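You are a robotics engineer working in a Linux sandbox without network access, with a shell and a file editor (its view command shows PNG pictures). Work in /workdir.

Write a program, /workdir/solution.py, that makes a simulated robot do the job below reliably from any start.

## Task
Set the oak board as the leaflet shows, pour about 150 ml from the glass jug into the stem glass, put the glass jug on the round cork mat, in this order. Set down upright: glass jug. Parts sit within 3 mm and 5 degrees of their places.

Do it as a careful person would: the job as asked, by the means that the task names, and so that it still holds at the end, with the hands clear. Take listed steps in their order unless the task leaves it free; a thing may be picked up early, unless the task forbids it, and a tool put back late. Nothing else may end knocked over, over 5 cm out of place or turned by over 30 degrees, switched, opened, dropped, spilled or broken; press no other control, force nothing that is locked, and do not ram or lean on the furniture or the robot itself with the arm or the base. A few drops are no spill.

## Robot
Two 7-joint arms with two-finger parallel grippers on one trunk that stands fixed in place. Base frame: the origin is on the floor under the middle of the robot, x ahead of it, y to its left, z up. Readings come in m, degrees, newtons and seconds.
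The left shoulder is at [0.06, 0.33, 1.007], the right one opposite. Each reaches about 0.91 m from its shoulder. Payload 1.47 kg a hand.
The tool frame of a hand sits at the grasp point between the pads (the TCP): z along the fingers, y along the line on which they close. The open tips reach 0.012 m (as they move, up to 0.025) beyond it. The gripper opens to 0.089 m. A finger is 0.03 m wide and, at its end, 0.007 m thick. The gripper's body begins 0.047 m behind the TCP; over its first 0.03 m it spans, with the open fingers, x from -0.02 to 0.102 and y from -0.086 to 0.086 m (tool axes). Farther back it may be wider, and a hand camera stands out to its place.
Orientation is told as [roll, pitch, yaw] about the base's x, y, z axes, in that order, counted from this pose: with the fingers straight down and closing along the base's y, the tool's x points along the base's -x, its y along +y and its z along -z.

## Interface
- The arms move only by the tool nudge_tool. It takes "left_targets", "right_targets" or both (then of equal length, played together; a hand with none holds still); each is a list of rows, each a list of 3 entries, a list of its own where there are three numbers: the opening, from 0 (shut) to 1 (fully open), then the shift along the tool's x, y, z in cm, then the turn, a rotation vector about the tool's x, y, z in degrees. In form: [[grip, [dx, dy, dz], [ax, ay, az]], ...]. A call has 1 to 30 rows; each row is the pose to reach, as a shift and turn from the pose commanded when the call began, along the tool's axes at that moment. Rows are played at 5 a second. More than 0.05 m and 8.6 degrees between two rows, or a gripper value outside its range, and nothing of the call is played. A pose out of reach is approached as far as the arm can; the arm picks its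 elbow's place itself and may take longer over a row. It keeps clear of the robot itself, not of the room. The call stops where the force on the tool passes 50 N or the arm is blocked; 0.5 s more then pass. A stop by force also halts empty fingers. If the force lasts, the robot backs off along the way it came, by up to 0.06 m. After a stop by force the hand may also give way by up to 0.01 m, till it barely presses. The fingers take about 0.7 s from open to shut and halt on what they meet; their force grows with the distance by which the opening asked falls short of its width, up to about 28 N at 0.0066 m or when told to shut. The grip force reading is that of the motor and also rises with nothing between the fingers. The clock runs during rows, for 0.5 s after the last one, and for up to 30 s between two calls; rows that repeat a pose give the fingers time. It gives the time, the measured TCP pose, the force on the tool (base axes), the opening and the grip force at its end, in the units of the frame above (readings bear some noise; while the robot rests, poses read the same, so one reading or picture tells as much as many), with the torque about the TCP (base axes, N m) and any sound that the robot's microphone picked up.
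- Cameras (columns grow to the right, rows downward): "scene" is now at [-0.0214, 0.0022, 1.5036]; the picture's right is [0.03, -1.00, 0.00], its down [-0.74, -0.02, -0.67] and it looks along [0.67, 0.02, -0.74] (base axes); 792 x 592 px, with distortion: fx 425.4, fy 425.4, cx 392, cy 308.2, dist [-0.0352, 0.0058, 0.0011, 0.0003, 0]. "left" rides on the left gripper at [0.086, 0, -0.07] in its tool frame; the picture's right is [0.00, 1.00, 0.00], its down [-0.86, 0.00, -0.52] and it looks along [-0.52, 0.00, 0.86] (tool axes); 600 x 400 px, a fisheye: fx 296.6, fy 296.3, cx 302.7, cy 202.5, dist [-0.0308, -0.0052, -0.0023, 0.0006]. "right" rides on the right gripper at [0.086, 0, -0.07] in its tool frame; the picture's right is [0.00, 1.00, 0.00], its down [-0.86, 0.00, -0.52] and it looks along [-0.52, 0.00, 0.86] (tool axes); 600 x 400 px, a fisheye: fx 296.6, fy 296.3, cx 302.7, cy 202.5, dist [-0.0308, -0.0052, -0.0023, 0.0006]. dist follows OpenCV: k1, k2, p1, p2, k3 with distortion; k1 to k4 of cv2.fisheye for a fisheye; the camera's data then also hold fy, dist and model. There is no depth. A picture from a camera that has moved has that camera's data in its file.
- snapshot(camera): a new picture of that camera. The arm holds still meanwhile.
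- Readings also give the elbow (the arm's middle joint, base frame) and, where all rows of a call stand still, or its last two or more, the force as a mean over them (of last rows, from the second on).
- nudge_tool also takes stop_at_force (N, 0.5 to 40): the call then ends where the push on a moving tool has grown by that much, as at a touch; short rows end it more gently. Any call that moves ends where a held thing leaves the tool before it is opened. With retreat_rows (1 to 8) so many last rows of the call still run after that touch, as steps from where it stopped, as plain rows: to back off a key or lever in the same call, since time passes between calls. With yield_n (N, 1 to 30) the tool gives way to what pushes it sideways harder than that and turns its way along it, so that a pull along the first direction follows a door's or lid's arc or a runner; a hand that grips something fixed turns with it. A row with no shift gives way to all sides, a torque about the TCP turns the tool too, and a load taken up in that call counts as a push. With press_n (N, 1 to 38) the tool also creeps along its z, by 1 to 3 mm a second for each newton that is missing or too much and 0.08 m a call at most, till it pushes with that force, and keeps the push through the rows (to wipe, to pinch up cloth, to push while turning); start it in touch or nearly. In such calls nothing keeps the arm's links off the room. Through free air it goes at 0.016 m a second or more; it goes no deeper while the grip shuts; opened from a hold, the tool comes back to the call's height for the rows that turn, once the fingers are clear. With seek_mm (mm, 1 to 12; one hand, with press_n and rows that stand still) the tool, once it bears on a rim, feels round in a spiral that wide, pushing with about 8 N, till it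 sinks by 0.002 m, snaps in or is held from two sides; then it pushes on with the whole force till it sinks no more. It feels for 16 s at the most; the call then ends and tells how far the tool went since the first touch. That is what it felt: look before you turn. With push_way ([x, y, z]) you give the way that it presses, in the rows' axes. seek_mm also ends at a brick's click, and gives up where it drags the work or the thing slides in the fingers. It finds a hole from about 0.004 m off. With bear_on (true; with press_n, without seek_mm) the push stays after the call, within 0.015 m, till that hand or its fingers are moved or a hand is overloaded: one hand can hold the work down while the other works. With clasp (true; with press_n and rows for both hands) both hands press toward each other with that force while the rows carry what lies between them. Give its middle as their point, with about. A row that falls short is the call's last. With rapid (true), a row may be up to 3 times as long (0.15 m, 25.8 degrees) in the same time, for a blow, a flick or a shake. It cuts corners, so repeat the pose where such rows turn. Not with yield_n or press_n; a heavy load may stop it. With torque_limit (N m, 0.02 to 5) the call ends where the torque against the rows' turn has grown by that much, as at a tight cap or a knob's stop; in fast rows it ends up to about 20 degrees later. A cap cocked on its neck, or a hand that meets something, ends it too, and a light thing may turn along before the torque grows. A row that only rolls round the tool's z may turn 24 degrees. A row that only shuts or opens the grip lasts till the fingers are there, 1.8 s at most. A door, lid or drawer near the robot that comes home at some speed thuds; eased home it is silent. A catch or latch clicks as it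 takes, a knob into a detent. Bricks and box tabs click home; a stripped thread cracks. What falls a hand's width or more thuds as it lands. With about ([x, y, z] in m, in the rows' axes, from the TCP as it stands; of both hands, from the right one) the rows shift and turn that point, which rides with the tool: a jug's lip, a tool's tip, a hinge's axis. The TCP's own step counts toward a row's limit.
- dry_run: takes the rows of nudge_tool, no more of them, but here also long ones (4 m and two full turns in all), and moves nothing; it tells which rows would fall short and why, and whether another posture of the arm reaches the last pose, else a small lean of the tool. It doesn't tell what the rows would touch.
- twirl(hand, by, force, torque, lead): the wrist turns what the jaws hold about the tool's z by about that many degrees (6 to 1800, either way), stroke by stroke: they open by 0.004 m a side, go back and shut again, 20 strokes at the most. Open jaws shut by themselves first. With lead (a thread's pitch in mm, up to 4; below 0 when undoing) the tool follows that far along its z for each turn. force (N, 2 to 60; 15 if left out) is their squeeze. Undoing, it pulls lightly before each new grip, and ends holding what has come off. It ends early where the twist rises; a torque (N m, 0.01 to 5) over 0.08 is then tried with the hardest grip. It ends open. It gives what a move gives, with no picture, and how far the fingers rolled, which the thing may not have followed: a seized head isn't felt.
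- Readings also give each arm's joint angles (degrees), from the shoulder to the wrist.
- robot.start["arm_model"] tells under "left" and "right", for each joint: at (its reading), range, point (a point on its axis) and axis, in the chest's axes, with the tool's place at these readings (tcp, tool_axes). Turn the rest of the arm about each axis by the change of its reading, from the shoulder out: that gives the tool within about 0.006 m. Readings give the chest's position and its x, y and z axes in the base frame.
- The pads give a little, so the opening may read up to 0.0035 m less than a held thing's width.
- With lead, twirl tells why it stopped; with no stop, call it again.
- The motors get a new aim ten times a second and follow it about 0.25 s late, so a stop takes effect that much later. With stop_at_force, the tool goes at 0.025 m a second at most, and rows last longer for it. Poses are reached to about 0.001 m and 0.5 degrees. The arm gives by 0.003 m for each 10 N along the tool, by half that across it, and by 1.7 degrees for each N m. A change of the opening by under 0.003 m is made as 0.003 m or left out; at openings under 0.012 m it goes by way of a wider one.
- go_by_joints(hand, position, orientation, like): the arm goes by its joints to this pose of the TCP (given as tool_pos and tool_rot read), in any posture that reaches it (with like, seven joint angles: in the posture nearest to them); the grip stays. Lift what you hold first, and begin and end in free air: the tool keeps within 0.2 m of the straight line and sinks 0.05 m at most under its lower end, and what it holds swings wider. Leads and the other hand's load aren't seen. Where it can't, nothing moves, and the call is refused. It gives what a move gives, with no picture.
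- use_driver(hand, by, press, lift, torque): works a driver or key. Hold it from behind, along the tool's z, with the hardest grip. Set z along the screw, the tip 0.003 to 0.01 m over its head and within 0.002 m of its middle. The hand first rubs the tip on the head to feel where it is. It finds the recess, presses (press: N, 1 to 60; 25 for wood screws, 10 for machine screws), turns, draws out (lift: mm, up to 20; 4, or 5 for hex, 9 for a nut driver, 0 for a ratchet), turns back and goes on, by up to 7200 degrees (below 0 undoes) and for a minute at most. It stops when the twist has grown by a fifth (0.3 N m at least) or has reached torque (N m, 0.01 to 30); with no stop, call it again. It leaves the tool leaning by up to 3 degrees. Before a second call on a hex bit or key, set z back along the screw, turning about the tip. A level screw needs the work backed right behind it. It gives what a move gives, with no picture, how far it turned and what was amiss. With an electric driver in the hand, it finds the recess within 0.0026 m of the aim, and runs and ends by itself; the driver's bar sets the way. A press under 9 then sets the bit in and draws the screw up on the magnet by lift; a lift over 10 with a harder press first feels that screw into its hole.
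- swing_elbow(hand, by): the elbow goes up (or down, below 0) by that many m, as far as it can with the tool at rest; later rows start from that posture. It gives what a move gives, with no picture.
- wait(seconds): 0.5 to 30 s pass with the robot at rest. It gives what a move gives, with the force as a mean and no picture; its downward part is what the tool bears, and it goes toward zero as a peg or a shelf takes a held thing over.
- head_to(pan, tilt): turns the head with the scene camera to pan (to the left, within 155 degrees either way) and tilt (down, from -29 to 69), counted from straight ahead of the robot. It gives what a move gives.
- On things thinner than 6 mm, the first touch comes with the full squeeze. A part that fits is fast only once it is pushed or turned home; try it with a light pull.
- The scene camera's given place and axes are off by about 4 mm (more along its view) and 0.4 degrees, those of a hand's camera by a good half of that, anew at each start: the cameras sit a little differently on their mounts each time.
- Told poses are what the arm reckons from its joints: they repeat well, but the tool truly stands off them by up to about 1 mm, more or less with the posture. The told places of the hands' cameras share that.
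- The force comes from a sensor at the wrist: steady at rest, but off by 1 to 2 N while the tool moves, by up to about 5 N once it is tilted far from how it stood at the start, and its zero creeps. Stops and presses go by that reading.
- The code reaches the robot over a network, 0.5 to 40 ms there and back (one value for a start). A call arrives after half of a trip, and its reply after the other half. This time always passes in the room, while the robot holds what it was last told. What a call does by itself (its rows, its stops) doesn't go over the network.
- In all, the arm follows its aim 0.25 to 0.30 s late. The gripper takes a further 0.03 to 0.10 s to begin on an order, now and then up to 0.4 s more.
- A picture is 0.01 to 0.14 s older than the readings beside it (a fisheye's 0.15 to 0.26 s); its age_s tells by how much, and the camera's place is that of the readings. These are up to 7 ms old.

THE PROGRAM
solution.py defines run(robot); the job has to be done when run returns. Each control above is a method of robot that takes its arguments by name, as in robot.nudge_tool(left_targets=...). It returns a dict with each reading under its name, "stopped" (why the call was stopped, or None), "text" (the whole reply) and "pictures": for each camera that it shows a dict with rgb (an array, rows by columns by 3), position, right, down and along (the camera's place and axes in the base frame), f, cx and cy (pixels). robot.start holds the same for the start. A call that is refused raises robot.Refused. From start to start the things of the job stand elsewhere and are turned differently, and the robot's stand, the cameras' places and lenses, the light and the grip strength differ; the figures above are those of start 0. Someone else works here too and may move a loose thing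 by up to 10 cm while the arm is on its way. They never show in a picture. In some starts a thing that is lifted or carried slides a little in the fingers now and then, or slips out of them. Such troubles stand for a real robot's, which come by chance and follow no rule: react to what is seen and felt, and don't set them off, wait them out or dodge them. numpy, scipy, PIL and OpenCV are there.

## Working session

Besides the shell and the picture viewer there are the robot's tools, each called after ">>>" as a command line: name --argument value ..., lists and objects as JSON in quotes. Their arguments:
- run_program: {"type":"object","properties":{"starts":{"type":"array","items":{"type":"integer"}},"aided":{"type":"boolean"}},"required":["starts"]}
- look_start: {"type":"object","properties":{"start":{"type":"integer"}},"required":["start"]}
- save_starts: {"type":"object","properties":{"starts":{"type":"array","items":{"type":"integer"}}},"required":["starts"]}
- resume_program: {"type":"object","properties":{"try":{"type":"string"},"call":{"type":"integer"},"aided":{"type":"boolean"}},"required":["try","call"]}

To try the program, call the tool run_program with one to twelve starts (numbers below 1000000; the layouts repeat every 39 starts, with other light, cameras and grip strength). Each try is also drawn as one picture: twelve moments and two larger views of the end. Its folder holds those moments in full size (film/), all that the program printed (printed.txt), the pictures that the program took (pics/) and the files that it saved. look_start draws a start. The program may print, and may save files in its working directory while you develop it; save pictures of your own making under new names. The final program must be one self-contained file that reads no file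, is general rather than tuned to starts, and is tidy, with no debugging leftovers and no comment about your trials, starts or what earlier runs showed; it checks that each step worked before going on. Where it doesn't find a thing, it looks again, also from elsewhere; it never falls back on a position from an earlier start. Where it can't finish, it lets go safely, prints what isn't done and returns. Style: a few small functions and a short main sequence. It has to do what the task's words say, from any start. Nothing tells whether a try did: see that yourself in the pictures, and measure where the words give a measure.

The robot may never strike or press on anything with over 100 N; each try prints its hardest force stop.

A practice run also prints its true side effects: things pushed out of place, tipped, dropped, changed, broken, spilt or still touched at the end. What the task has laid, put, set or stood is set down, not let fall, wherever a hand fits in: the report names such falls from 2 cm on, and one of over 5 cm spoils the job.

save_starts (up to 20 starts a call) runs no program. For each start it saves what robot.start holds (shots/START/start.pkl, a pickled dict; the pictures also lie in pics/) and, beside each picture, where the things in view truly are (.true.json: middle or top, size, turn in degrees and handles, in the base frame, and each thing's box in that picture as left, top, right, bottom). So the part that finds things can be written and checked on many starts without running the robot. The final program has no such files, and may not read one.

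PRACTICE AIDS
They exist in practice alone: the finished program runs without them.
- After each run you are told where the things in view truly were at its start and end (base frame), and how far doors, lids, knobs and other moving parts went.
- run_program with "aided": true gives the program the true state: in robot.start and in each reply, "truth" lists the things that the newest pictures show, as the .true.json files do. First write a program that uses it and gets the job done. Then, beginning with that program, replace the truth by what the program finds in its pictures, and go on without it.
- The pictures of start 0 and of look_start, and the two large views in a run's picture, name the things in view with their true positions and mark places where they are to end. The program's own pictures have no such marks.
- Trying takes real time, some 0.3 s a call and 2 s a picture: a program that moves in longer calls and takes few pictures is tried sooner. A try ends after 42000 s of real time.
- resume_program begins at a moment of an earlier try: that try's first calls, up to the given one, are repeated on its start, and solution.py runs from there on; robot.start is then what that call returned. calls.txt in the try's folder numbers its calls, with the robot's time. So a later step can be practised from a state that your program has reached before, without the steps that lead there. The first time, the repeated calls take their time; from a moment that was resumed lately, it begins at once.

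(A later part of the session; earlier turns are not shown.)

View /workdir/v/a.png

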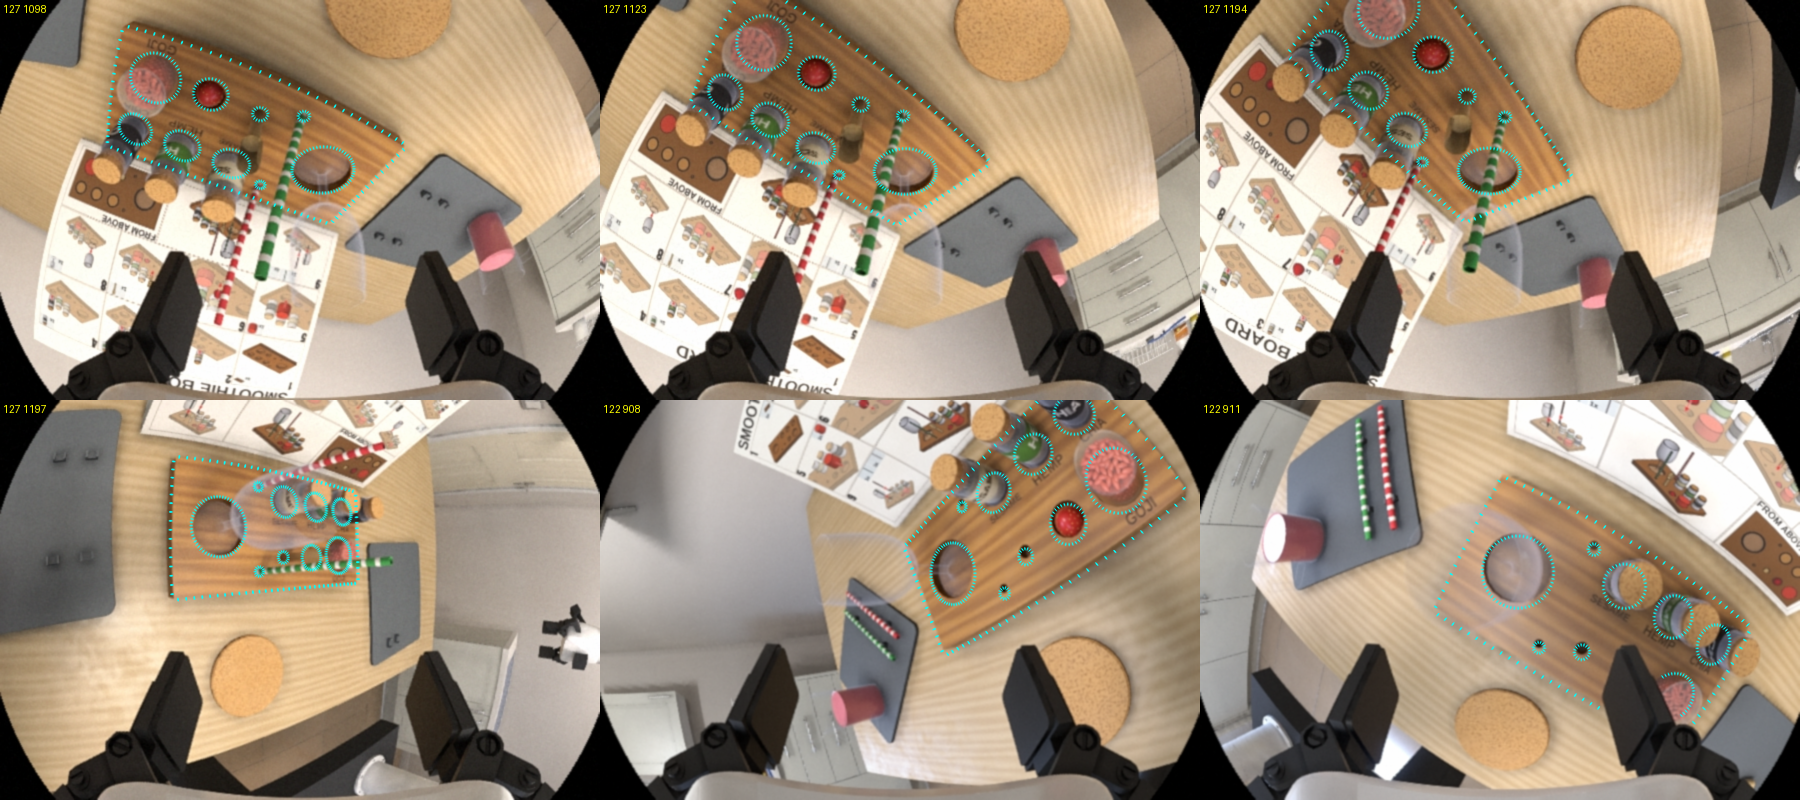

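```bash
cd /workdir && wc -l src/* && cat src/10_geometry.py src/20_vision.py src/22_shapes.py
```

```text
  121 src/10_geometry.py
  138 src/20_vision.py
  111 src/22_shapes.py
  101 src/30_arm.py
  186 src/35_motion.py
  268 src/38_things.py
  189 src/40_table.py
  133 src/50_plan.py
  237 src/60_job.py
 1484 total
"""Set the smoothie board as its leaflet shows, pour 150 ml, put the jug on the cork mat.

Lengths are in metres. A pose is a 4 x 4 matrix in the base frame; most helpers take stacks of them.
"""
from collections import namedtuple
from copy import copy
from functools import partial
from itertools import product

import cv2
import numpy as np
from numpy.linalg import inv, norm
from scipy.optimize import least_squares
from scipy.spatial import cKDTree
from scipy.spatial.transform import Rotation


class Trouble(Exception):
    """A step did not work. The message tells what was seen or felt; stray is a thing that has to be looked for."""

    def __init__(self, message, stray=None):
        super().__init__(message)
        self.stray = stray


# ---------------------------------------------------------------- geometry

def pose(rotvec=(0, 0, 0), place=(0, 0, 0)):
    rotvec, place = np.broadcast_arrays(np.asarray(rotvec, float), np.asarray(place, float))
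    out = np.zeros(place.shape[:-1] + (4, 4))
    out[..., :3, :3] = Rotation.from_rotvec(rotvec.reshape(-1, 3).copy()).as_matrix().reshape(place.shape + (3,))
    out[..., :3, 3], out[..., 3, 3] = place, 1
    return out


def shift(x=0.0, y=0.0, z=0.0):
    return pose(place=np.stack(np.broadcast_arrays(x, y, z), -1))


def turn(axis, degrees):
    return pose(np.radians(degrees)[..., None] * np.eye(3)["xyz".index(axis)])


def rotvec_of(poses):
    return Rotation.from_matrix(poses[..., :3, :3].reshape(-1, 3, 3)).as_rotvec().reshape(poses.shape[:-2] + (3,))


def carry(poses, points):
    """Points given in the frames of poses, told in the outer frame."""
    return points @ np.swapaxes(poses[..., :3, :3], -1, -2) + poses[..., None, :3, 3]


def unit(v):
    return v / (norm(v, axis=-1, keepdims=True) + 1e-12)


def grid(*ranges):
    return [g.ravel() for g in np.meshgrid(*ranges, indexing="ij")]


def apart(a, b):
    """Distance and angle (degrees) between poses."""
    return norm(a[..., :3, 3] - b[..., :3, 3], axis=-1), np.degrees(norm(rotvec_of(inv(a) @ b), axis=-1))


def tilt_of(poses):
    return np.degrees(np.arccos(np.clip(poses[..., 2, 2], -1, 1)))


def upright(placed):
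    """The pose, set straight by the least turn."""
    return pose(np.radians(tilt_of(placed)) * unit(np.cross(placed[:3, 2], (0, 0, 1))), placed[:3, 3]) @ pose(rotvec_of(placed))


def steps(corners, length=0.02, angle=6.0):
    """Poses along straight legs through the corners, without the first corner."""
    out = []
    for a, b in zip(corners, corners[1:]):
        far, wide = apart(a, b)
        count = int(max(np.max(far) / length, np.max(wide) / angle)) + 1
        twist, way = rotvec_of(inv(a) @ b), b[..., :3, 3] - a[..., :3, 3]
        out += [pose(place=way * t) @ a @ pose(twist * t) for t in np.arange(1, count + 1) / count]
    return np.array(out)


def hand_turn(heading, pitch, flip=0):
    """Fingers toward the heading and pitched down; the camera is on top, or below with flip 180."""
    return turn("z", heading) @ turn("y", np.add(pitch, 90)) @ turn("z", np.add(flip, 180))


Solid = namedtuple("Solid", "pose half soft", defaults=[False])  # a soft one is only kept out of where that can be done


def distance(solid, points):
    """Signed distance to a box (three half sizes), a cylinder (radius, half height) or a ball (radius)."""
    local = (points - solid.pose[:3, 3]) @ solid.pose[:3, :3]
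    folded = 4 - len(solid.half)
    local = np.concatenate([norm(local[..., :folded], axis=-1, keepdims=True), local[..., folded:]], -1)
    out = np.abs(local) - solid.half
    return norm(np.maximum(out, 0), axis=-1) + np.minimum(out.max(-1), 0)


def clearance(solids, balls, enough=0.05):
    """Least gap between the solids and each set of balls (x, y, z, radius), counted up to enough."""
    flat = balls.reshape(-1, 4)
    gap = np.full(len(flat), enough)
    for solid in solids:
        offset = flat[:, :3] - solid.pose[:3, 3]
        near = np.einsum("ij,ij->i", offset, offset) < (norm(solid.half) + flat[:, 3] + enough) ** 2
        gap[near] = np.minimum(gap[near], distance(solid, flat[near, :3]) - flat[near, 3])
    return gap.reshape(balls.shape[:-1]).min(-1)


def as_solids(balls):
    return [Solid(pose(place=ball[:3]), ball[3:]) for ball in balls.reshape(-1, 4)]


def carry_balls(poses, balls):
    centres = carry(poses, balls[:, :3])
    return np.concatenate([centres, np.broadcast_to(balls[:, 3:], centres.shape[:-1] + (1,))], -1)


# ---------------------------------------------------------------- seeing

NARROW, WIDE = (5, 3, 2, 1.2, 1.2), (10, 7, 5, 3, 2, 1.2, 1.2)  # pixels searched round an outline, round by round


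class View:
    """A picture with its camera, and a mask of where it is free of the robot's own parts."""

    def __init__(self, picture):
        axes = np.column_stack([picture["right"], picture["down"], picture["along"]])
        self.pose = pose(Rotation.from_matrix(axes).as_rotvec(), picture["position"])
        self.focal, self.centre = np.array([picture["f"], picture["fy"]]), np.array([picture["cx"], picture["cy"]])
        self.bend, self.fisheye = picture["dist"], picture["model"] == "fisheye"
        self.rgb = cv2.GaussianBlur(picture["rgb"].astype(np.float32), (0, 0), 0.6)
        self.soft = np.log(cv2.GaussianBlur(self.rgb, (0, 0), 1.2) + 20)
        self.free = cv2.erode(np.float32(cv2.blur(self.rgb, (5, 5)).max(-1) > 6), np.ones((9, 9)))
        self.free[-32:], self.hole = 0, None

    def pixels(self, local):
        """Pixels of points given in the camera's frame."""
        x, y, z = np.moveaxis(local, -1, 0)
        k = self.bend
        if self.fisheye:
            radius = np.hypot(x, y) + 1e-12
            angle = np.minimum(np.arctan2(radius, z), 1.5)
            scale = angle * np.polyval([k[3], k[2], k[1], k[0], 1], angle ** 2) / radius
            return np.stack([x * scale, y * scale], -1) * self.focal + self.centre
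        x, y = x / np.maximum(z, 0.02), y / np.maximum(z, 0.02)
        square = x * x + y * y
        scale = np.polyval([k[4], k[1], k[0], 1], square) + 2 * k[2] * y + 2 * k[3] * x
        return np.stack([x * scale + k[3] * square, y * scale + k[2] * square], -1) * self.focal + self.centre

    def project(self, points):
        return self.pixels((points - self.pose[:3, 3]) @ self.pose[:3, :3])

    def shows(self, points):
        """Whether points are in free sight; with a hole (middle of its rim, radius), those under it only through it."""
        seen = sample(self.free, self.project(points)) > 0.99
        if self.hole:
            (middle, radius), sight = self.hole, self.pose[:3, 3] - points
            depth = middle[2] - points[..., 2]
            crossing = points + sight * (depth / sight[..., 2])[..., None]
            seen &= (depth < 0) | (norm(crossing - middle, axis=-1) < radius - 0.001)
        return seen

    def hide(self, balls):
        """Mask the hull of the balls."""
        around = unit(np.column_stack(grid(*[(-1, 0, 1)] * 3)))
        local = carry(inv(self.pose), (balls[:, None, :3] + (balls[:, None, 3:] + 0.001) * around).reshape(-1, 3))
        if local[:, 2].min() > 0.02 and (self.fisheye or unit(local)[:, 2].min() > 0.4):
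            cv2.fillConvexPoly(self.free, cv2.convexHull(np.int32(self.pixels(local))), 0)


def sample(image, pixels):
    flat = pixels.reshape(-1, 2).astype(np.float32)
    padded = np.resize(flat, (len(flat) // 1024 + 1, 1024, 2))
    values = cv2.remap(image, padded, None, cv2.INTER_LINEAR).reshape((-1,) + image.shape[2:])
    return values[:len(flat)].reshape(pixels.shape[:-1] + image.shape[2:])


def edge_strength(view, pixels, normals, contrasts, offsets):
    """How strong an edge of the expected contrast (zero: any) is at offsets along each normal."""
    along = normals[..., ::-1] * (1, -1)
    spots = pixels[..., None, :] + offsets[:, None] * normals[..., None, :]
    inner, outer = (sum(sample(view.rgb, spots + (side * normals + t * along)[..., None, :]) for t in (-1.2, 0, 1.2))
                    for side in (-0.8, 0.8))
    step = 2 * (inner - outer) / (inner + outer + 120)
    signed = np.maximum(0, np.sum(step * unit(contrasts)[..., None, :], -1))
    sharp = np.where(contrasts.any(-1)[..., None], signed, norm(step, axis=-1))
    return sharp * (inner + outer + 120).mean(-1) / (inner + outer + 120).mean((-1, -2))[..., None]


def trace(view, shape, placed):
    """A shape's outline, placed in the camera's frame: points, pixels, outward normals and contrasts."""
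    points, tangents, contrasts = shape.outline(inv(placed)[:3, 3])
    pixels = view.pixels(carry(placed, points))
    normals = unit(view.pixels(carry(placed, points + 1e-4 * tangents)) - pixels)[:, ::-1] * (-1, 1)
    seen = view.shows(carry(view.pose @ placed, points))
    return points[seen], pixels[seen], normals[seen], contrasts[seen]


def align(sights, place, spread, spans=NARROW):
    """Fit parameters so that shapes lie on the edges in their views.

    sights are pairs of a view and a shape, place(x, view, shape) gives a shape's pose in the camera's
    frame, spread tells how far each parameter may be off. Gives x and the share of outline that was found.
    """
    spread = np.asarray(spread, float)
    x, share = np.zeros(len(spread)), 0.0
    for span in spans:
        offsets = np.arange(-2 * span, 2 * span + 0.01, 0.1 if span < 2 else 0.5)
        rows, misses, weights = [], [], []
        for view, shape in sights:
            points, pixels, normals, contrasts = trace(view, shape, place(x * spread, view, shape))
            strength = edge_strength(view, pixels, normals, contrasts, offsets)
            peak = (strength >= np.roll(strength, 1, 1)) & (strength > np.roll(strength, -1, 1))
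            peak[:, [0, -1]] = False
            worth = peak * strength ** 2 / (strength ** 2 + shape.faint ** 2)
            best = np.argmax(worth * strength ** 0.5 * np.exp(-0.5 * (offsets / span) ** 2), 1)
            moved = np.array([place((x + 0.01 * e) * spread, view, shape) for e in np.eye(len(x))])
            rows.append(100 * np.sum((view.pixels(carry(moved, points)) - pixels) * normals, -1).T)
            misses.append(offsets[best])
            weights.append(worth[np.arange(len(best)), best])
        rows, misses, weights = map(np.concatenate, (rows, misses, weights))
        step = np.zeros(len(x))
        for slack in (span, span / 2, span / 3, span / 3):
            trust = weights / (1 + ((misses - rows @ step) / slack) ** 2) ** 2
            step = np.linalg.solve(rows.T * trust @ rows + np.eye(len(x)), rows.T * trust @ misses - x)
        x = x + step
        share = np.sum(weights * (np.abs(misses - rows @ step) < 0.9)) / (len(weights) + 5)
    return x * spread, share


def nudge_of(x):
    """The small motion with shift x[:3] and turn x[3:] (degrees)."""
    return pose(np.radians(x[..., 3:6]), x[..., :3])


def likeness(shape, views, poses, count=None):
    """For each pose, how well the colours inside the shape stand out from those beside it (at most 1)."""
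    inside, outside, contrasts = (part[:count] for part in shape.probes)
    total, seen = 0.0, 0.5
    for view in views:
        faced = shape.facing(poses, view.pose[:3, 3])
        a, b = (view.project(carry(faced, points)) for points in (inside, outside))
        free = sample(view.free, a) * sample(view.free, b) > 0.99
        if view.hole:
            free &= view.shows(carry(faced, inside))
        step = np.sum((sample(view.soft, a) - sample(view.soft, b)) * contrasts, -1)
        total, seen = total + np.mean(free * np.clip(step, -1, 1), -1), seen + free.mean(-1)
    return total / seen


def sharpness(shape, views, placed):
    """How much edge lies right under the outline of a shape."""
    strength = np.concatenate([edge_strength(view, *trace(view, shape, inv(view.pose) @ placed)[1:], np.zeros(1)) for view in views])
    return np.sum(strength / (strength + shape.faint)) / (len(strength) + 5)


# ---------------------------------------------------------------- shapes
# A contrast weighs the step in log red, green and blue from beside a thing to inside it; a clear step makes 1.

ANY, DARKER, PALER, GREYER, PINKER = (0, 0, 0), (-0.9, -0.9, -0.9), (0, 0.5, 3), (-3, 0, 2), (1.4, -2.8, 1.4)
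REDDER, GREENER, WARMER, GLASSY = np.array([2.2, -2.2, 0]), (-3.5, 3.5, 0), (7, 0, -7), (-10, 0, 14)


def circle(radius, z=0.0, centre=(0, 0)):
    """Points and tangents of a level circle, counter-clockwise as seen from above."""
    a = np.linspace(0, 2 * np.pi, int(1500 * radius) + 8, endpoint=False)
    return (np.column_stack([centre[0] + radius * np.cos(a), centre[1] + radius * np.sin(a), z + 0 * a]),
            np.column_stack([-np.sin(a), np.cos(a), 0 * a]))


def line(a, b, count=8):
    t = (np.arange(count)[:, None] + 0.5) / count
    return a + t * np.subtract(b, a), np.tile(unit(np.subtract(b, a)), (count, 1))


def polyline(corners, step):
    return [np.vstack(part) for part in zip(*(line(a, b, int(norm(b - a) / step)) for a, b in zip(corners, corners[1:])))]


def oblong(frame, width, depth):
    corners = np.array([(-1, 1, 0), (-1, -1, 0), (1, -1, 0), (1, 1, 0), (-1, 1, 0)]) * (width / 2, depth / 2, 0)
    return polyline(carry(frame, corners), (width + depth) / 48)


def mixed(parts, count):
    """So many rows of the parts, in an order that is well spread from the first row on."""
    rows = np.int32((0.3 + 0.618 * np.arange(count)) % 1 * len(parts[0]))
    return [part[rows] for part in parts]


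class Drawing:
    """A shape whose outline is the same from everywhere: strokes of (points, tangents, contrast)."""

    def __init__(self, strokes, faint=0.08):
        self.faint = faint
        self.parts = [np.concatenate([np.broadcast_to(s[i], s[0].shape) for s in strokes]) for i in range(3)]
        points, tangents, contrasts = mixed(self.parts, 80)
        beside = 0.007 * unit(np.cross(tangents, (0, 0, 1)))
        self.probes = points - beside, points + beside, contrasts

    def facing(self, poses, eye):
        return poses

    def outline(self, eye):
        return self.parts


OPEN, LINE, CAP, RIM = range(4)


class Lathe:
    """A shape turned about z, from bands of (profile as (z, radius) in mm, contrast, lower end, upper end).
    An end is OPEN (not seen), a LINE on the near side, a solid CAP, or a glass RIM that is seen all round."""

    def __init__(self, bands, faint=0.08, step=0.002):
        self.faint, sides, rings = faint, [], []
        for profile, contrast, *ends in bands:
            z, radius = np.transpose(profile) / 1000
            for i, way, end in zip((0, -1), (-1, 1), ends):
                points, tangents = circle(radius[i], z[i])
                rings.append(np.column_stack([points, tangents, np.tile([way, end, *contrast], (len(points), 1))]))
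            run = np.r_[0, np.cumsum(np.hypot(np.diff(z), np.diff(radius)))]
            at = np.arange(0.001, run[-1], step) + [[0], [-0.001], [0.001]]
            z, radius = np.interp(at, run, z), np.interp(at, run, radius)
            slope = (radius[2] - radius[1]) / (z[2] - z[1])
            sides.append(np.column_stack([z[0], radius[0], slope, np.tile(contrast, (len(slope), 1))]))
        self.sides, self.rings = np.vstack(sides), np.vstack(rings)
        rows = np.repeat(mixed([self.sides[self.sides[:, 3:].any(1)]], 34)[0], 2, 0)
        z, radius, a = rows[:, 0], rows[:, 1], np.radians(np.resize([70, -70, 25, -25], len(rows)))
        inner, outer = 0.92 * radius - 0.002, np.sign(a) * (radius + 0.007)
        self.probes = np.column_stack([inner * np.cos(a), inner * np.sin(a), z]), np.column_stack([0 * z, outer, z]), rows[:, 3:]

    def facing(self, poses, eye):
        """The poses, spun so that their x points toward the eye."""
        toward = np.einsum("...ij,...i->...j", poses[..., :3, :2], eye - poses[..., :3, 3])
        return poses @ turn("z", np.degrees(np.arctan2(toward[..., 1], toward[..., 0])))

    def outline(self, eye):
        z, radius, slope = self.sides[:, :3].T
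        cosine = (radius + slope * (eye[2] - z)) / (np.hypot(*eye[:2]) + 1e-9)
        shown = np.abs(cosine) < 1
        strokes = []
        for side in (1, -1):
            a = np.arctan2(eye[1], eye[0]) + side * np.arccos(cosine[shown])
            points = np.column_stack([radius[shown] * np.cos(a), radius[shown] * np.sin(a), z[shown]])
            outward = np.column_stack([np.cos(a), np.sin(a), -slope[shown]])
            strokes.append((points, unit(np.cross(eye - points, outward)), self.sides[shown, 3:]))
        points, tangents, (way, end) = self.rings[:, :3], self.rings[:, 3:6], self.rings[:, 6:8].T
        sight = unit(eye - points)
        near, bare = np.sum(sight[:, :2] * unit(points[:, :2]), 1), (end == CAP) & (way * sight[:, 2] > 0)
        contrasts = self.rings[:, 8:] * np.where((end == RIM) | bare & (near > 0), 0, -way * np.sign(near))[:, None]
        shown = (end == RIM) | bare | (end != OPEN) & (near > 0.1)
        strokes.append((points[shown], tangents[shown], contrasts[shown]))
        return [np.concatenate(part) for part in zip(*strokes)]


class Lump(Lathe):
    """A convex turned shape of one colour: only its silhouette shows."""

    def outline(self, eye):
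        sight = unit(eye - (0, 0, self.sides[:, 0].mean()))
        outward = unit(circle(0.04)[0]) @ np.linalg.svd(sight[None])[2][[1, 2, 0]]
        z, radius = self.sides[np.argmax(self.sides[:, :2] @ [outward[:, 2], norm(outward[:, :2], axis=1)], 0), :2].T
        points = np.column_stack([radius[:, None] * unit(outward[:, :2]), z])
        return points, np.cross(sight, outward), np.tile(self.sides[0, 3:], (len(z), 1))
```

```bash
cd /workdir && cat src/30_arm.py src/35_motion.py
```

```text
# ---------------------------------------------------------------- the arms

FULL_OPENING, SLACK, ROOM = 0.089, 0.012, 0.025  # slack: by how much the fingers open beyond a thing; room: kept on the way
LENS = shift(0.086, 0, -0.07) @ turn("y", -31.13) @ turn("z", 90)
EASY_JOINTS = np.radians([[-70, 110], [-60, 95], [-50, 50], [25, 160], [-130, 130], [-80, 165], [0, 0]])
TRUNK = [Solid(shift(-0.1, 0, 1.1), (0.09, 0.5)), Solid(shift(-0.04, 0, 1.5), (0.1, 0.08)),
         Solid(shift(0.06, 0.33, 0.9), (0.085, 0.18)), Solid(shift(0.06, -0.33, 0.9), (0.085, 0.18))]


def tip_reach(opening):
    """How far the fingertips stand beyond the TCP; they swing on links 55 mm long."""
    return np.sqrt(0.055 ** 2 - (opening / 2 - 0.009) ** 2) - 0.03


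def hand_balls(opening):
    """Balls that fill the fingers, their links, the body, the camera and the flange, in the tool frame."""
    y, z = opening / 2, tip_reach(opening)
    half = [(x, y + r, z - back, r) for back, r in ((0.003, 0.0035), (0.014, 0.0055), (0.025, 0.006), (0.036, 0.006))
            for x in (r - 0.016, 0, 0.016 - r)]
    half += [(0, y + 0.016, z - 0.052, 0.017), (0, 0.8 * y + 0.037, z - 0.072, 0.017), (0, y / 2 + 0.045, -0.08, 0.016),
             (0, 0.028, -0.069, 0.026), (0, 0.025, -0.1, 0.032)]
    middle = [(0, 0, -0.069, 0.026), (0.09, 0, -0.086, 0.026), (0.055, 0, -0.105, 0.016), (-0.04, 0, -0.098, 0.028),
              (0, 0, -0.14, 0.05), (0, 0, -0.2, 0.05), (0, 0, -0.25, 0.055)]
    return np.vstack([half, np.multiply(half, (1, -1, 1, 1)), middle])


class Chain:
    """Kinematics of one arm, for stacks of joint angles (radians)."""

    def __init__(self, start, side):
        model = start["arm_model"][side]
        self.chest = pose(Rotation.from_matrix(np.transpose(start["chest axes"])).as_rotvec(), start["chest position"])
        self.zero, self.limits = np.radians(model["at"]), np.radians(model["range"])
        self.points, self.axes = np.array(model["point"]), unit(np.array(model["axis"]))
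        self.tool = pose(Rotation.from_matrix(np.transpose(model["tool_axes"])).as_rotvec(), model["tcp"])
        self.samples = np.random.default_rng(0).uniform(*EASY_JOINTS.T, (40000, 7))
        self.index = cKDTree(self.key(self.forward(self.samples)[0]))

    @staticmethod
    def key(tools):
        return np.concatenate([tools[..., :3, 3] - 0.25 * tools[..., :3, 2], 0.2 * tools[..., :3, 2]], -1)

    def forward(self, q):
        """The tool's pose, and each joint's point and axis."""
        rot, origin = np.broadcast_to(self.chest[:3, :3], q.shape[:-1] + (3, 3)), self.chest[:3, 3]
        points, axes = [], []
        for j, (point, axis) in enumerate(zip(self.points, self.axes)):
            points.append(rot @ point + origin)
            axes.append(rot @ axis)
            angle, cross = (q[..., j] - self.zero[j])[..., None, None], np.cross(np.eye(3), axis)
            rot = rot @ (np.eye(3) + np.sin(angle) * cross + (1 - np.cos(angle)) * (cross @ cross))
            origin = points[-1] - rot @ point
        frame = pose(place=origin)
        frame[..., :3, :3] = rot
        return frame @ self.tool, np.stack(points, -2), np.stack(axes, -2)

    def solve(self, q, goals, rounds=2):
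        """The least change of q that reaches the goals, as the controller picks it, and whether it does."""
        for left in range(rounds, -1, -1):
            tools, points, axes = self.forward(q)
            miss = np.concatenate([goals[..., :3, 3] - tools[..., :3, 3], 0.3 * rotvec_of(goals @ inv(tools))], -1)
            if not left:
                return q, norm(miss, axis=-1) < 0.001
            rows = np.concatenate([np.cross(axes, tools[..., None, :3, 3] - points), 0.3 * axes], -1)
            step = (rows @ np.linalg.solve(np.swapaxes(rows, -1, -2) @ rows + 2e-5 * np.eye(6), miss[..., None]))[..., 0]
            q = q + step / np.maximum(1, np.abs(step).max(-1, keepdims=True) / 0.5)

    def postures(self, goals, count=10):
        """Several postures for each goal, and which of them reach it."""
        q = self.samples[self.index.query(self.key(goals), count)[1]]
        tools, _, axes = self.forward(q)
        goals = goals[..., None, :, :]
        q[..., 6] = np.sum(rotvec_of(goals @ inv(tools)) * axes[..., 6, :], -1)
        q, reached = self.solve(q, goals, 7)
        return (q + np.pi) % (2 * np.pi) - np.pi, reached

    def follow(self, q, path):
        """The postures along a path of tool poses, and whether all of it is reached without a lurch."""
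        trail, good = [q], True
        for goal in path:
            q, reached = self.solve(q, goal)
            good = good & reached & (np.abs(q - trail[-1]).max(-1) < 0.35)
            trail.append(q)
        return np.array(trail), good

    def strain(self, q):
        """How awkward a posture is: near a joint's end, stretched, or with the elbow swung far over."""
        room = np.degrees(np.minimum(q - self.limits[:, 0], self.limits[:, 1] - q).min(-1))
        room = np.minimum(room, np.degrees(q[..., 3]) - 24)
        return np.where(room < 4, np.inf, (np.maximum(0, 25 - room) / 18) ** 2 + 0.2 * q[..., 2] ** 2 + 0.05 * q[..., 4] ** 2)

    def balls(self, q):
        """Balls that fill the upper arm (the first two), the forearm and the wrist."""
        _, points, axes = self.forward(q)
        shoulder, elbow, wrist = points[..., 1, :], points[..., 3, :], points[..., 5, :]
        bend = wrist + axes[..., 4, :] * 0.7 * np.sum((elbow - wrist) * axes[..., 4, :], -1, keepdims=True)
        centres = [(shoulder + points[..., 2, :]) / 2, elbow, bend, (2 * bend + wrist) / 3, (bend + 2 * wrist) / 3, wrist]
        radii = np.broadcast_to([[0.09], [0.095], [0.07], [0.06], [0.075], [0.075]], q.shape[:-1] + (6, 1))
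        return np.concatenate([np.stack(centres, -2), radii], -1)



def finger_outline():
    """Edges of the open fingers that stand against the background in the hand's own picture."""
    edges = np.array([[(15, 50.9, 10.5), (15, 47.4, 10.5)], [(11, 44.4, 10.35), (-11, 44.4, 10.35)],
                      [(-15, 44.75, 8), (-15, 44.75, -22)], [(15, 52.1, 0), (15, 52.1, 10)],
                      [(15, 53.05, -22), (15, 53.05, -7)]])
    return Drawing([(*line(a / 1000, b / 1000, int(norm(b - a))), DARKER)
                    for a, b in [*edges, *edges[:, ::-1] * (1, -1, 1)]], faint=0.2)


class Arm:
    """One arm with its gripper and its camera."""

    def __init__(self, robot, side):
        self.robot, self.side, self.chain = robot, side, Chain(robot.start, side)
        self.outward, self.dice = 1 if side == "left" else -1, np.random.default_rng(0)
        self.opening, self.held, self.hold = FULL_OPENING, None, None
        self.read(robot.start)
        sight = View(robot.start["pictures"][side]), finger_outline()
        error, _ = align([sight], lambda x, *_: inv(LENS @ nudge_of(x)), [0.002] * 3 + [0.2] * 3, WIDE)
        self.lens = LENS @ nudge_of(error)

    def read(self, reply):
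        turned = Rotation.from_euler("xyz", reply[f"{self.side}_tool_rot"], degrees=True)
        self.tool = pose(turned.as_rotvec(), reply[f"{self.side}_tool_pos"]) @ turn("y", 180)
        self.q, self.width = np.radians(reply[f"{self.side}_joint angles"]), reply[f"{self.side}_width"]
        self.squeeze, stopped = reply[f"{self.side}_finger_force"], reply.get("stopped")
        if self.held and ("left the tool" in (stopped or "") or self.width < 0.003):
            lost, self.held = self.held, None
            lost.pose = self.tool @ self.hold
            raise Trouble(f"the {lost.name} slipped out of the hand", lost)
        return stopped

    def wait(self, seconds=0.5):
        self.read(self.robot.wait(seconds=seconds))

    def play(self, path, **options):
        """Run through the poses, five a second. Tells why it stopped, if it did."""
        for first in range(0, len(path), 30):
            rows = [[min(self.opening / FULL_OPENING, 1), list(100 * step[:3, 3]), list(np.degrees(rotvec_of(step)))]
                    for step in inv(self.tool) @ path[first:first + 30]]
            stopped = self.read(self.robot.nudge_tool(**{f"{self.side}_targets": rows}, **options))
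            if stopped or apart(self.tool, path[:first + 30][-1])[0] > 0.008:
                return stopped or "out of reach"

    def move(self, *corners, length=0.02, angle=6.0, **options):
        """Go in straight legs through free air and come to rest."""
        stopped = self.play([*steps([self.tool, *corners], length, angle), corners[-1], corners[-1]], **options)
        far, wide = apart(self.tool, corners[-1])
        if stopped or far > 0.005 or wide > 3:
            raise Trouble(f"the {self.side} hand fell {1000 * far:.0f} mm and {wide:.0f} degrees short ({stopped})")

    def grip(self, opening):
        self.opening = opening
        self.play([self.tool] * 3)

    def close_on(self, thing, width, grasp):
        """Grip a thing; a soft one step by step, until the fingers just feel it. The pads centre it between them."""
        for squeeze in thing.squeezes:
            self.grip(max(0, width - squeeze))
            self.wait()
            if self.squeeze > 0.45 and abs(self.width - width) < 0.002 + width / 10:
                off = inv(self.tool) @ thing.pose @ grasp
                self.held, self.hold = thing, pose(rotvec_of(off) * (0, 1, 0), off[:3, 3] * (1, 0, 1)) @ inv(grasp)
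                return
            self.grip(max(width, self.width) + SLACK)
        raise Trouble(f"the fingers did not find the {thing.name}")

    def check_hold(self, view):
        """Correct from the hand's own view how the thing sits in the fingers."""
        if self.held.props:
            x, share = align([(view, self.held.shape)], lambda x, *_: inv(self.lens) @ nudge_of(x) @ self.hold,
                             (0.002, 0.0002, 0.002, 0.2, 2, 0.2), WIDE)
            self.hold = nudge_of(x * (share > 0.3)) @ self.hold

    def foot(self):
        return (self.tool @ self.hold)[:3, 3]

    def steer(self, foot, length=0.002, **options):
        """Shift the held thing so that its foot comes to that point. Gives how far above that it ends."""
        goal = pose(place=foot - self.foot()) @ self.tool
        self.play(steps([self.tool, goal], length), **options)
        self.wait()
        return self.foot()[2] - foot[2]

    def load(self):
        return carry_balls(self.hold, self.held.balls()) if self.held else np.zeros((0, 4))

    def balls(self, q, hand=None):
        hand = np.vstack([hand_balls(self.width), self.load()]) if hand is None else hand
        return np.concatenate([self.chain.balls(q), carry_balls(self.chain.forward(q)[0], hand)], -2)

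    def solids(self):
        hand = hand_balls(self.width)
        rough = np.vstack([(0, 0, 0, 0.02 + self.width / 2), hand[hand[:, 3] > 0.01] + (0, 0, 0, 0.008), self.load()])
        return as_solids(self.balls(self.q, rough))

    def gap(self, q, solids, hand=None):
        balls = self.balls(q, hand)
        return np.minimum(clearance(solids, balls), clearance(TRUNK, balls[..., 2:, :]))

    def leg_gap(self, a, b, solids):
        """The least gap on joint moves from a to b; negative where the tool strays further than the robot lets it."""
        share = np.linspace(0, 1, 28)[:, None, None]
        trail = a + (b - a) * share
        places = self.chain.forward(trail)[0][..., :3, 3]
        stray = norm(places - places[0] - (places[-1] - places[0]) * share, axis=-1).max(0)
        sink = places[[0, -1], :, 2].min(0) - places[..., 2].min(0)
        return np.where((stray < 0.18) & (sink < 0.04), self.gap(trail, solids).min(0), -1)

    def route(self, q, solids, wary):
        """Postures that lead to q by joint moves well clear of the solids (if wary, of the soft ones too), or None."""
        ends = np.array([self.q, q])
        balls = self.balls(ends)
        solids = [solid for solid in solids if not solid.soft or wary and clearance([solid], balls).min() > ROOM]
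        margin = min(ROOM, *self.gap(ends, solids) - 0.003)
        if self.leg_gap(self.q, q[None], solids)[0] > margin:
            return [q]
        for spread in (0.15, 0.25, 0.35, 0.5, 0.7, 0.7):
            vias = (self.q + q) / 2 + self.dice.normal(0, spread, (100, 7))
            vias = vias[np.isfinite(self.chain.strain(vias))]
            gaps = np.minimum(self.leg_gap(self.q, vias, solids), self.leg_gap(vias, q, solids))
            if np.any(gaps > margin):
                return [vias[np.argmin(np.where(gaps > margin, norm(vias - self.q, axis=1) + norm(vias - q, axis=1), np.inf))], q]

    def swing(self, q, splits=3):
        """One joint move; what the robot refuses as a whole is asked for in halves."""
        goal = self.chain.forward(q)[0]
        angles = Rotation.from_rotvec(rotvec_of(goal @ turn("y", 180))).as_euler("xyz", degrees=True)
        try:
            stopped = self.read(self.robot.go_by_joints(hand=self.side, position=list(goal[:3, 3]),
                                                        orientation=list(angles), like=list(np.degrees(q))))
        except self.robot.Refused as refusal:
            stopped = self.swing((self.q + q) / 2, splits - 1) or self.swing(q, splits - 1) if splits else refusal
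        if stopped:
            raise Trouble(f"the {self.side} arm did not get there ({stopped})")

    def jump(self, postures, solids):
        """Go to the first of the postures to which there is a free way."""
        route = next(filter(None, (self.route(q, solids, wary) for q in postures for wary in (True, False))), None)
        if route is None:
            raise Trouble(f"no free way for the {self.side} arm")
        for q in route:
            self.swing(q)
        self.wait()

    def reach(self, goals, solids, cost=0.0):
        """Go to whichever of the goals comes easiest."""
        q, reached = self.chain.postures(goals, 4)
        cost = np.reshape(cost, (-1, 1)) + self.chain.strain(q) + 0.4 * np.abs(q - self.q).max(-1)
        able = reached & np.isfinite(cost)
        able[able] = self.gap(q[able], [solid for solid in solids if not solid.soft]) > ROOM + 0.005
        ranked = q[able][np.argsort(cost[able] + 3 * (self.gap(q[able], solids) < ROOM + 0.005))]
        self.jump([ranked[i] for i in (0, 3, 8, 20, 50, 120, 300) if i < len(ranked)], solids)

    def rest(self, solids):
        goals = shift(0.45, 0.5 * self.outward, 1.1) @ hand_turn(np.arange(0, 360, 45), 90)
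        if not self.held and apart(self.tool, goals[0])[0] > 0.02:
            self.reach(goals, solids)

    def mask(self, view):
        balls = np.vstack([carry_balls(self.tool, hand_balls(self.width)), self.chain.balls(self.q)])
        for part in np.split(balls, [12, 14, 17, 29, 31, *range(34, len(balls))]):
            view.hide(part)

    def look(self):
        view = View(self.robot.snapshot(camera=self.side)["pictures"][self.side])
        view.pose = self.tool @ self.lens
        self.mask(view)
        return view

    def peek(self, spot, reach, elevation, solids, earlier=()):
        """A picture of the spot from about that distance and elevation, with little in the way,
        and across the lines of the earlier views."""
        heading, higher, further, roll = grid(np.arange(-120, 121, 15), (0, 12, 24), (1, 1.35), (0, 90, 180, 270))
        cameras = pose(place=spot) @ hand_turn(heading, elevation + higher, roll) @ shift(z=-reach * further)
        sights = cameras[:, :3, 2]
        lines = np.insert(spot - sights[:, None] * np.arange(0.02, 0.2, 0.015)[:, None], 3, 0.02, 2)
        tall = [solid for solid in solids if not solid.soft and distance(solid, spot) > 0 and solid.pose[2, 3] > TABLE + 0.015]
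        hidden = clearance(tall, lines[:, :, None]) < 0
        alike = sum(np.abs(sights @ unit(spot - view.pose[:3, 3])) ** 3 for view in earlier)
        tools = cameras @ turn("x", -6) @ inv(LENS)
        low = tools[:, 2, 3] < 2 * spot[2] - TABLE + 0.02
        self.reach(tools, solids, higher / 20 + 2 * further + 0.6 * hidden.sum(1) + 4 * alike + low + self.dice.uniform(0, 0.5, len(low)))
        return self.look()
```

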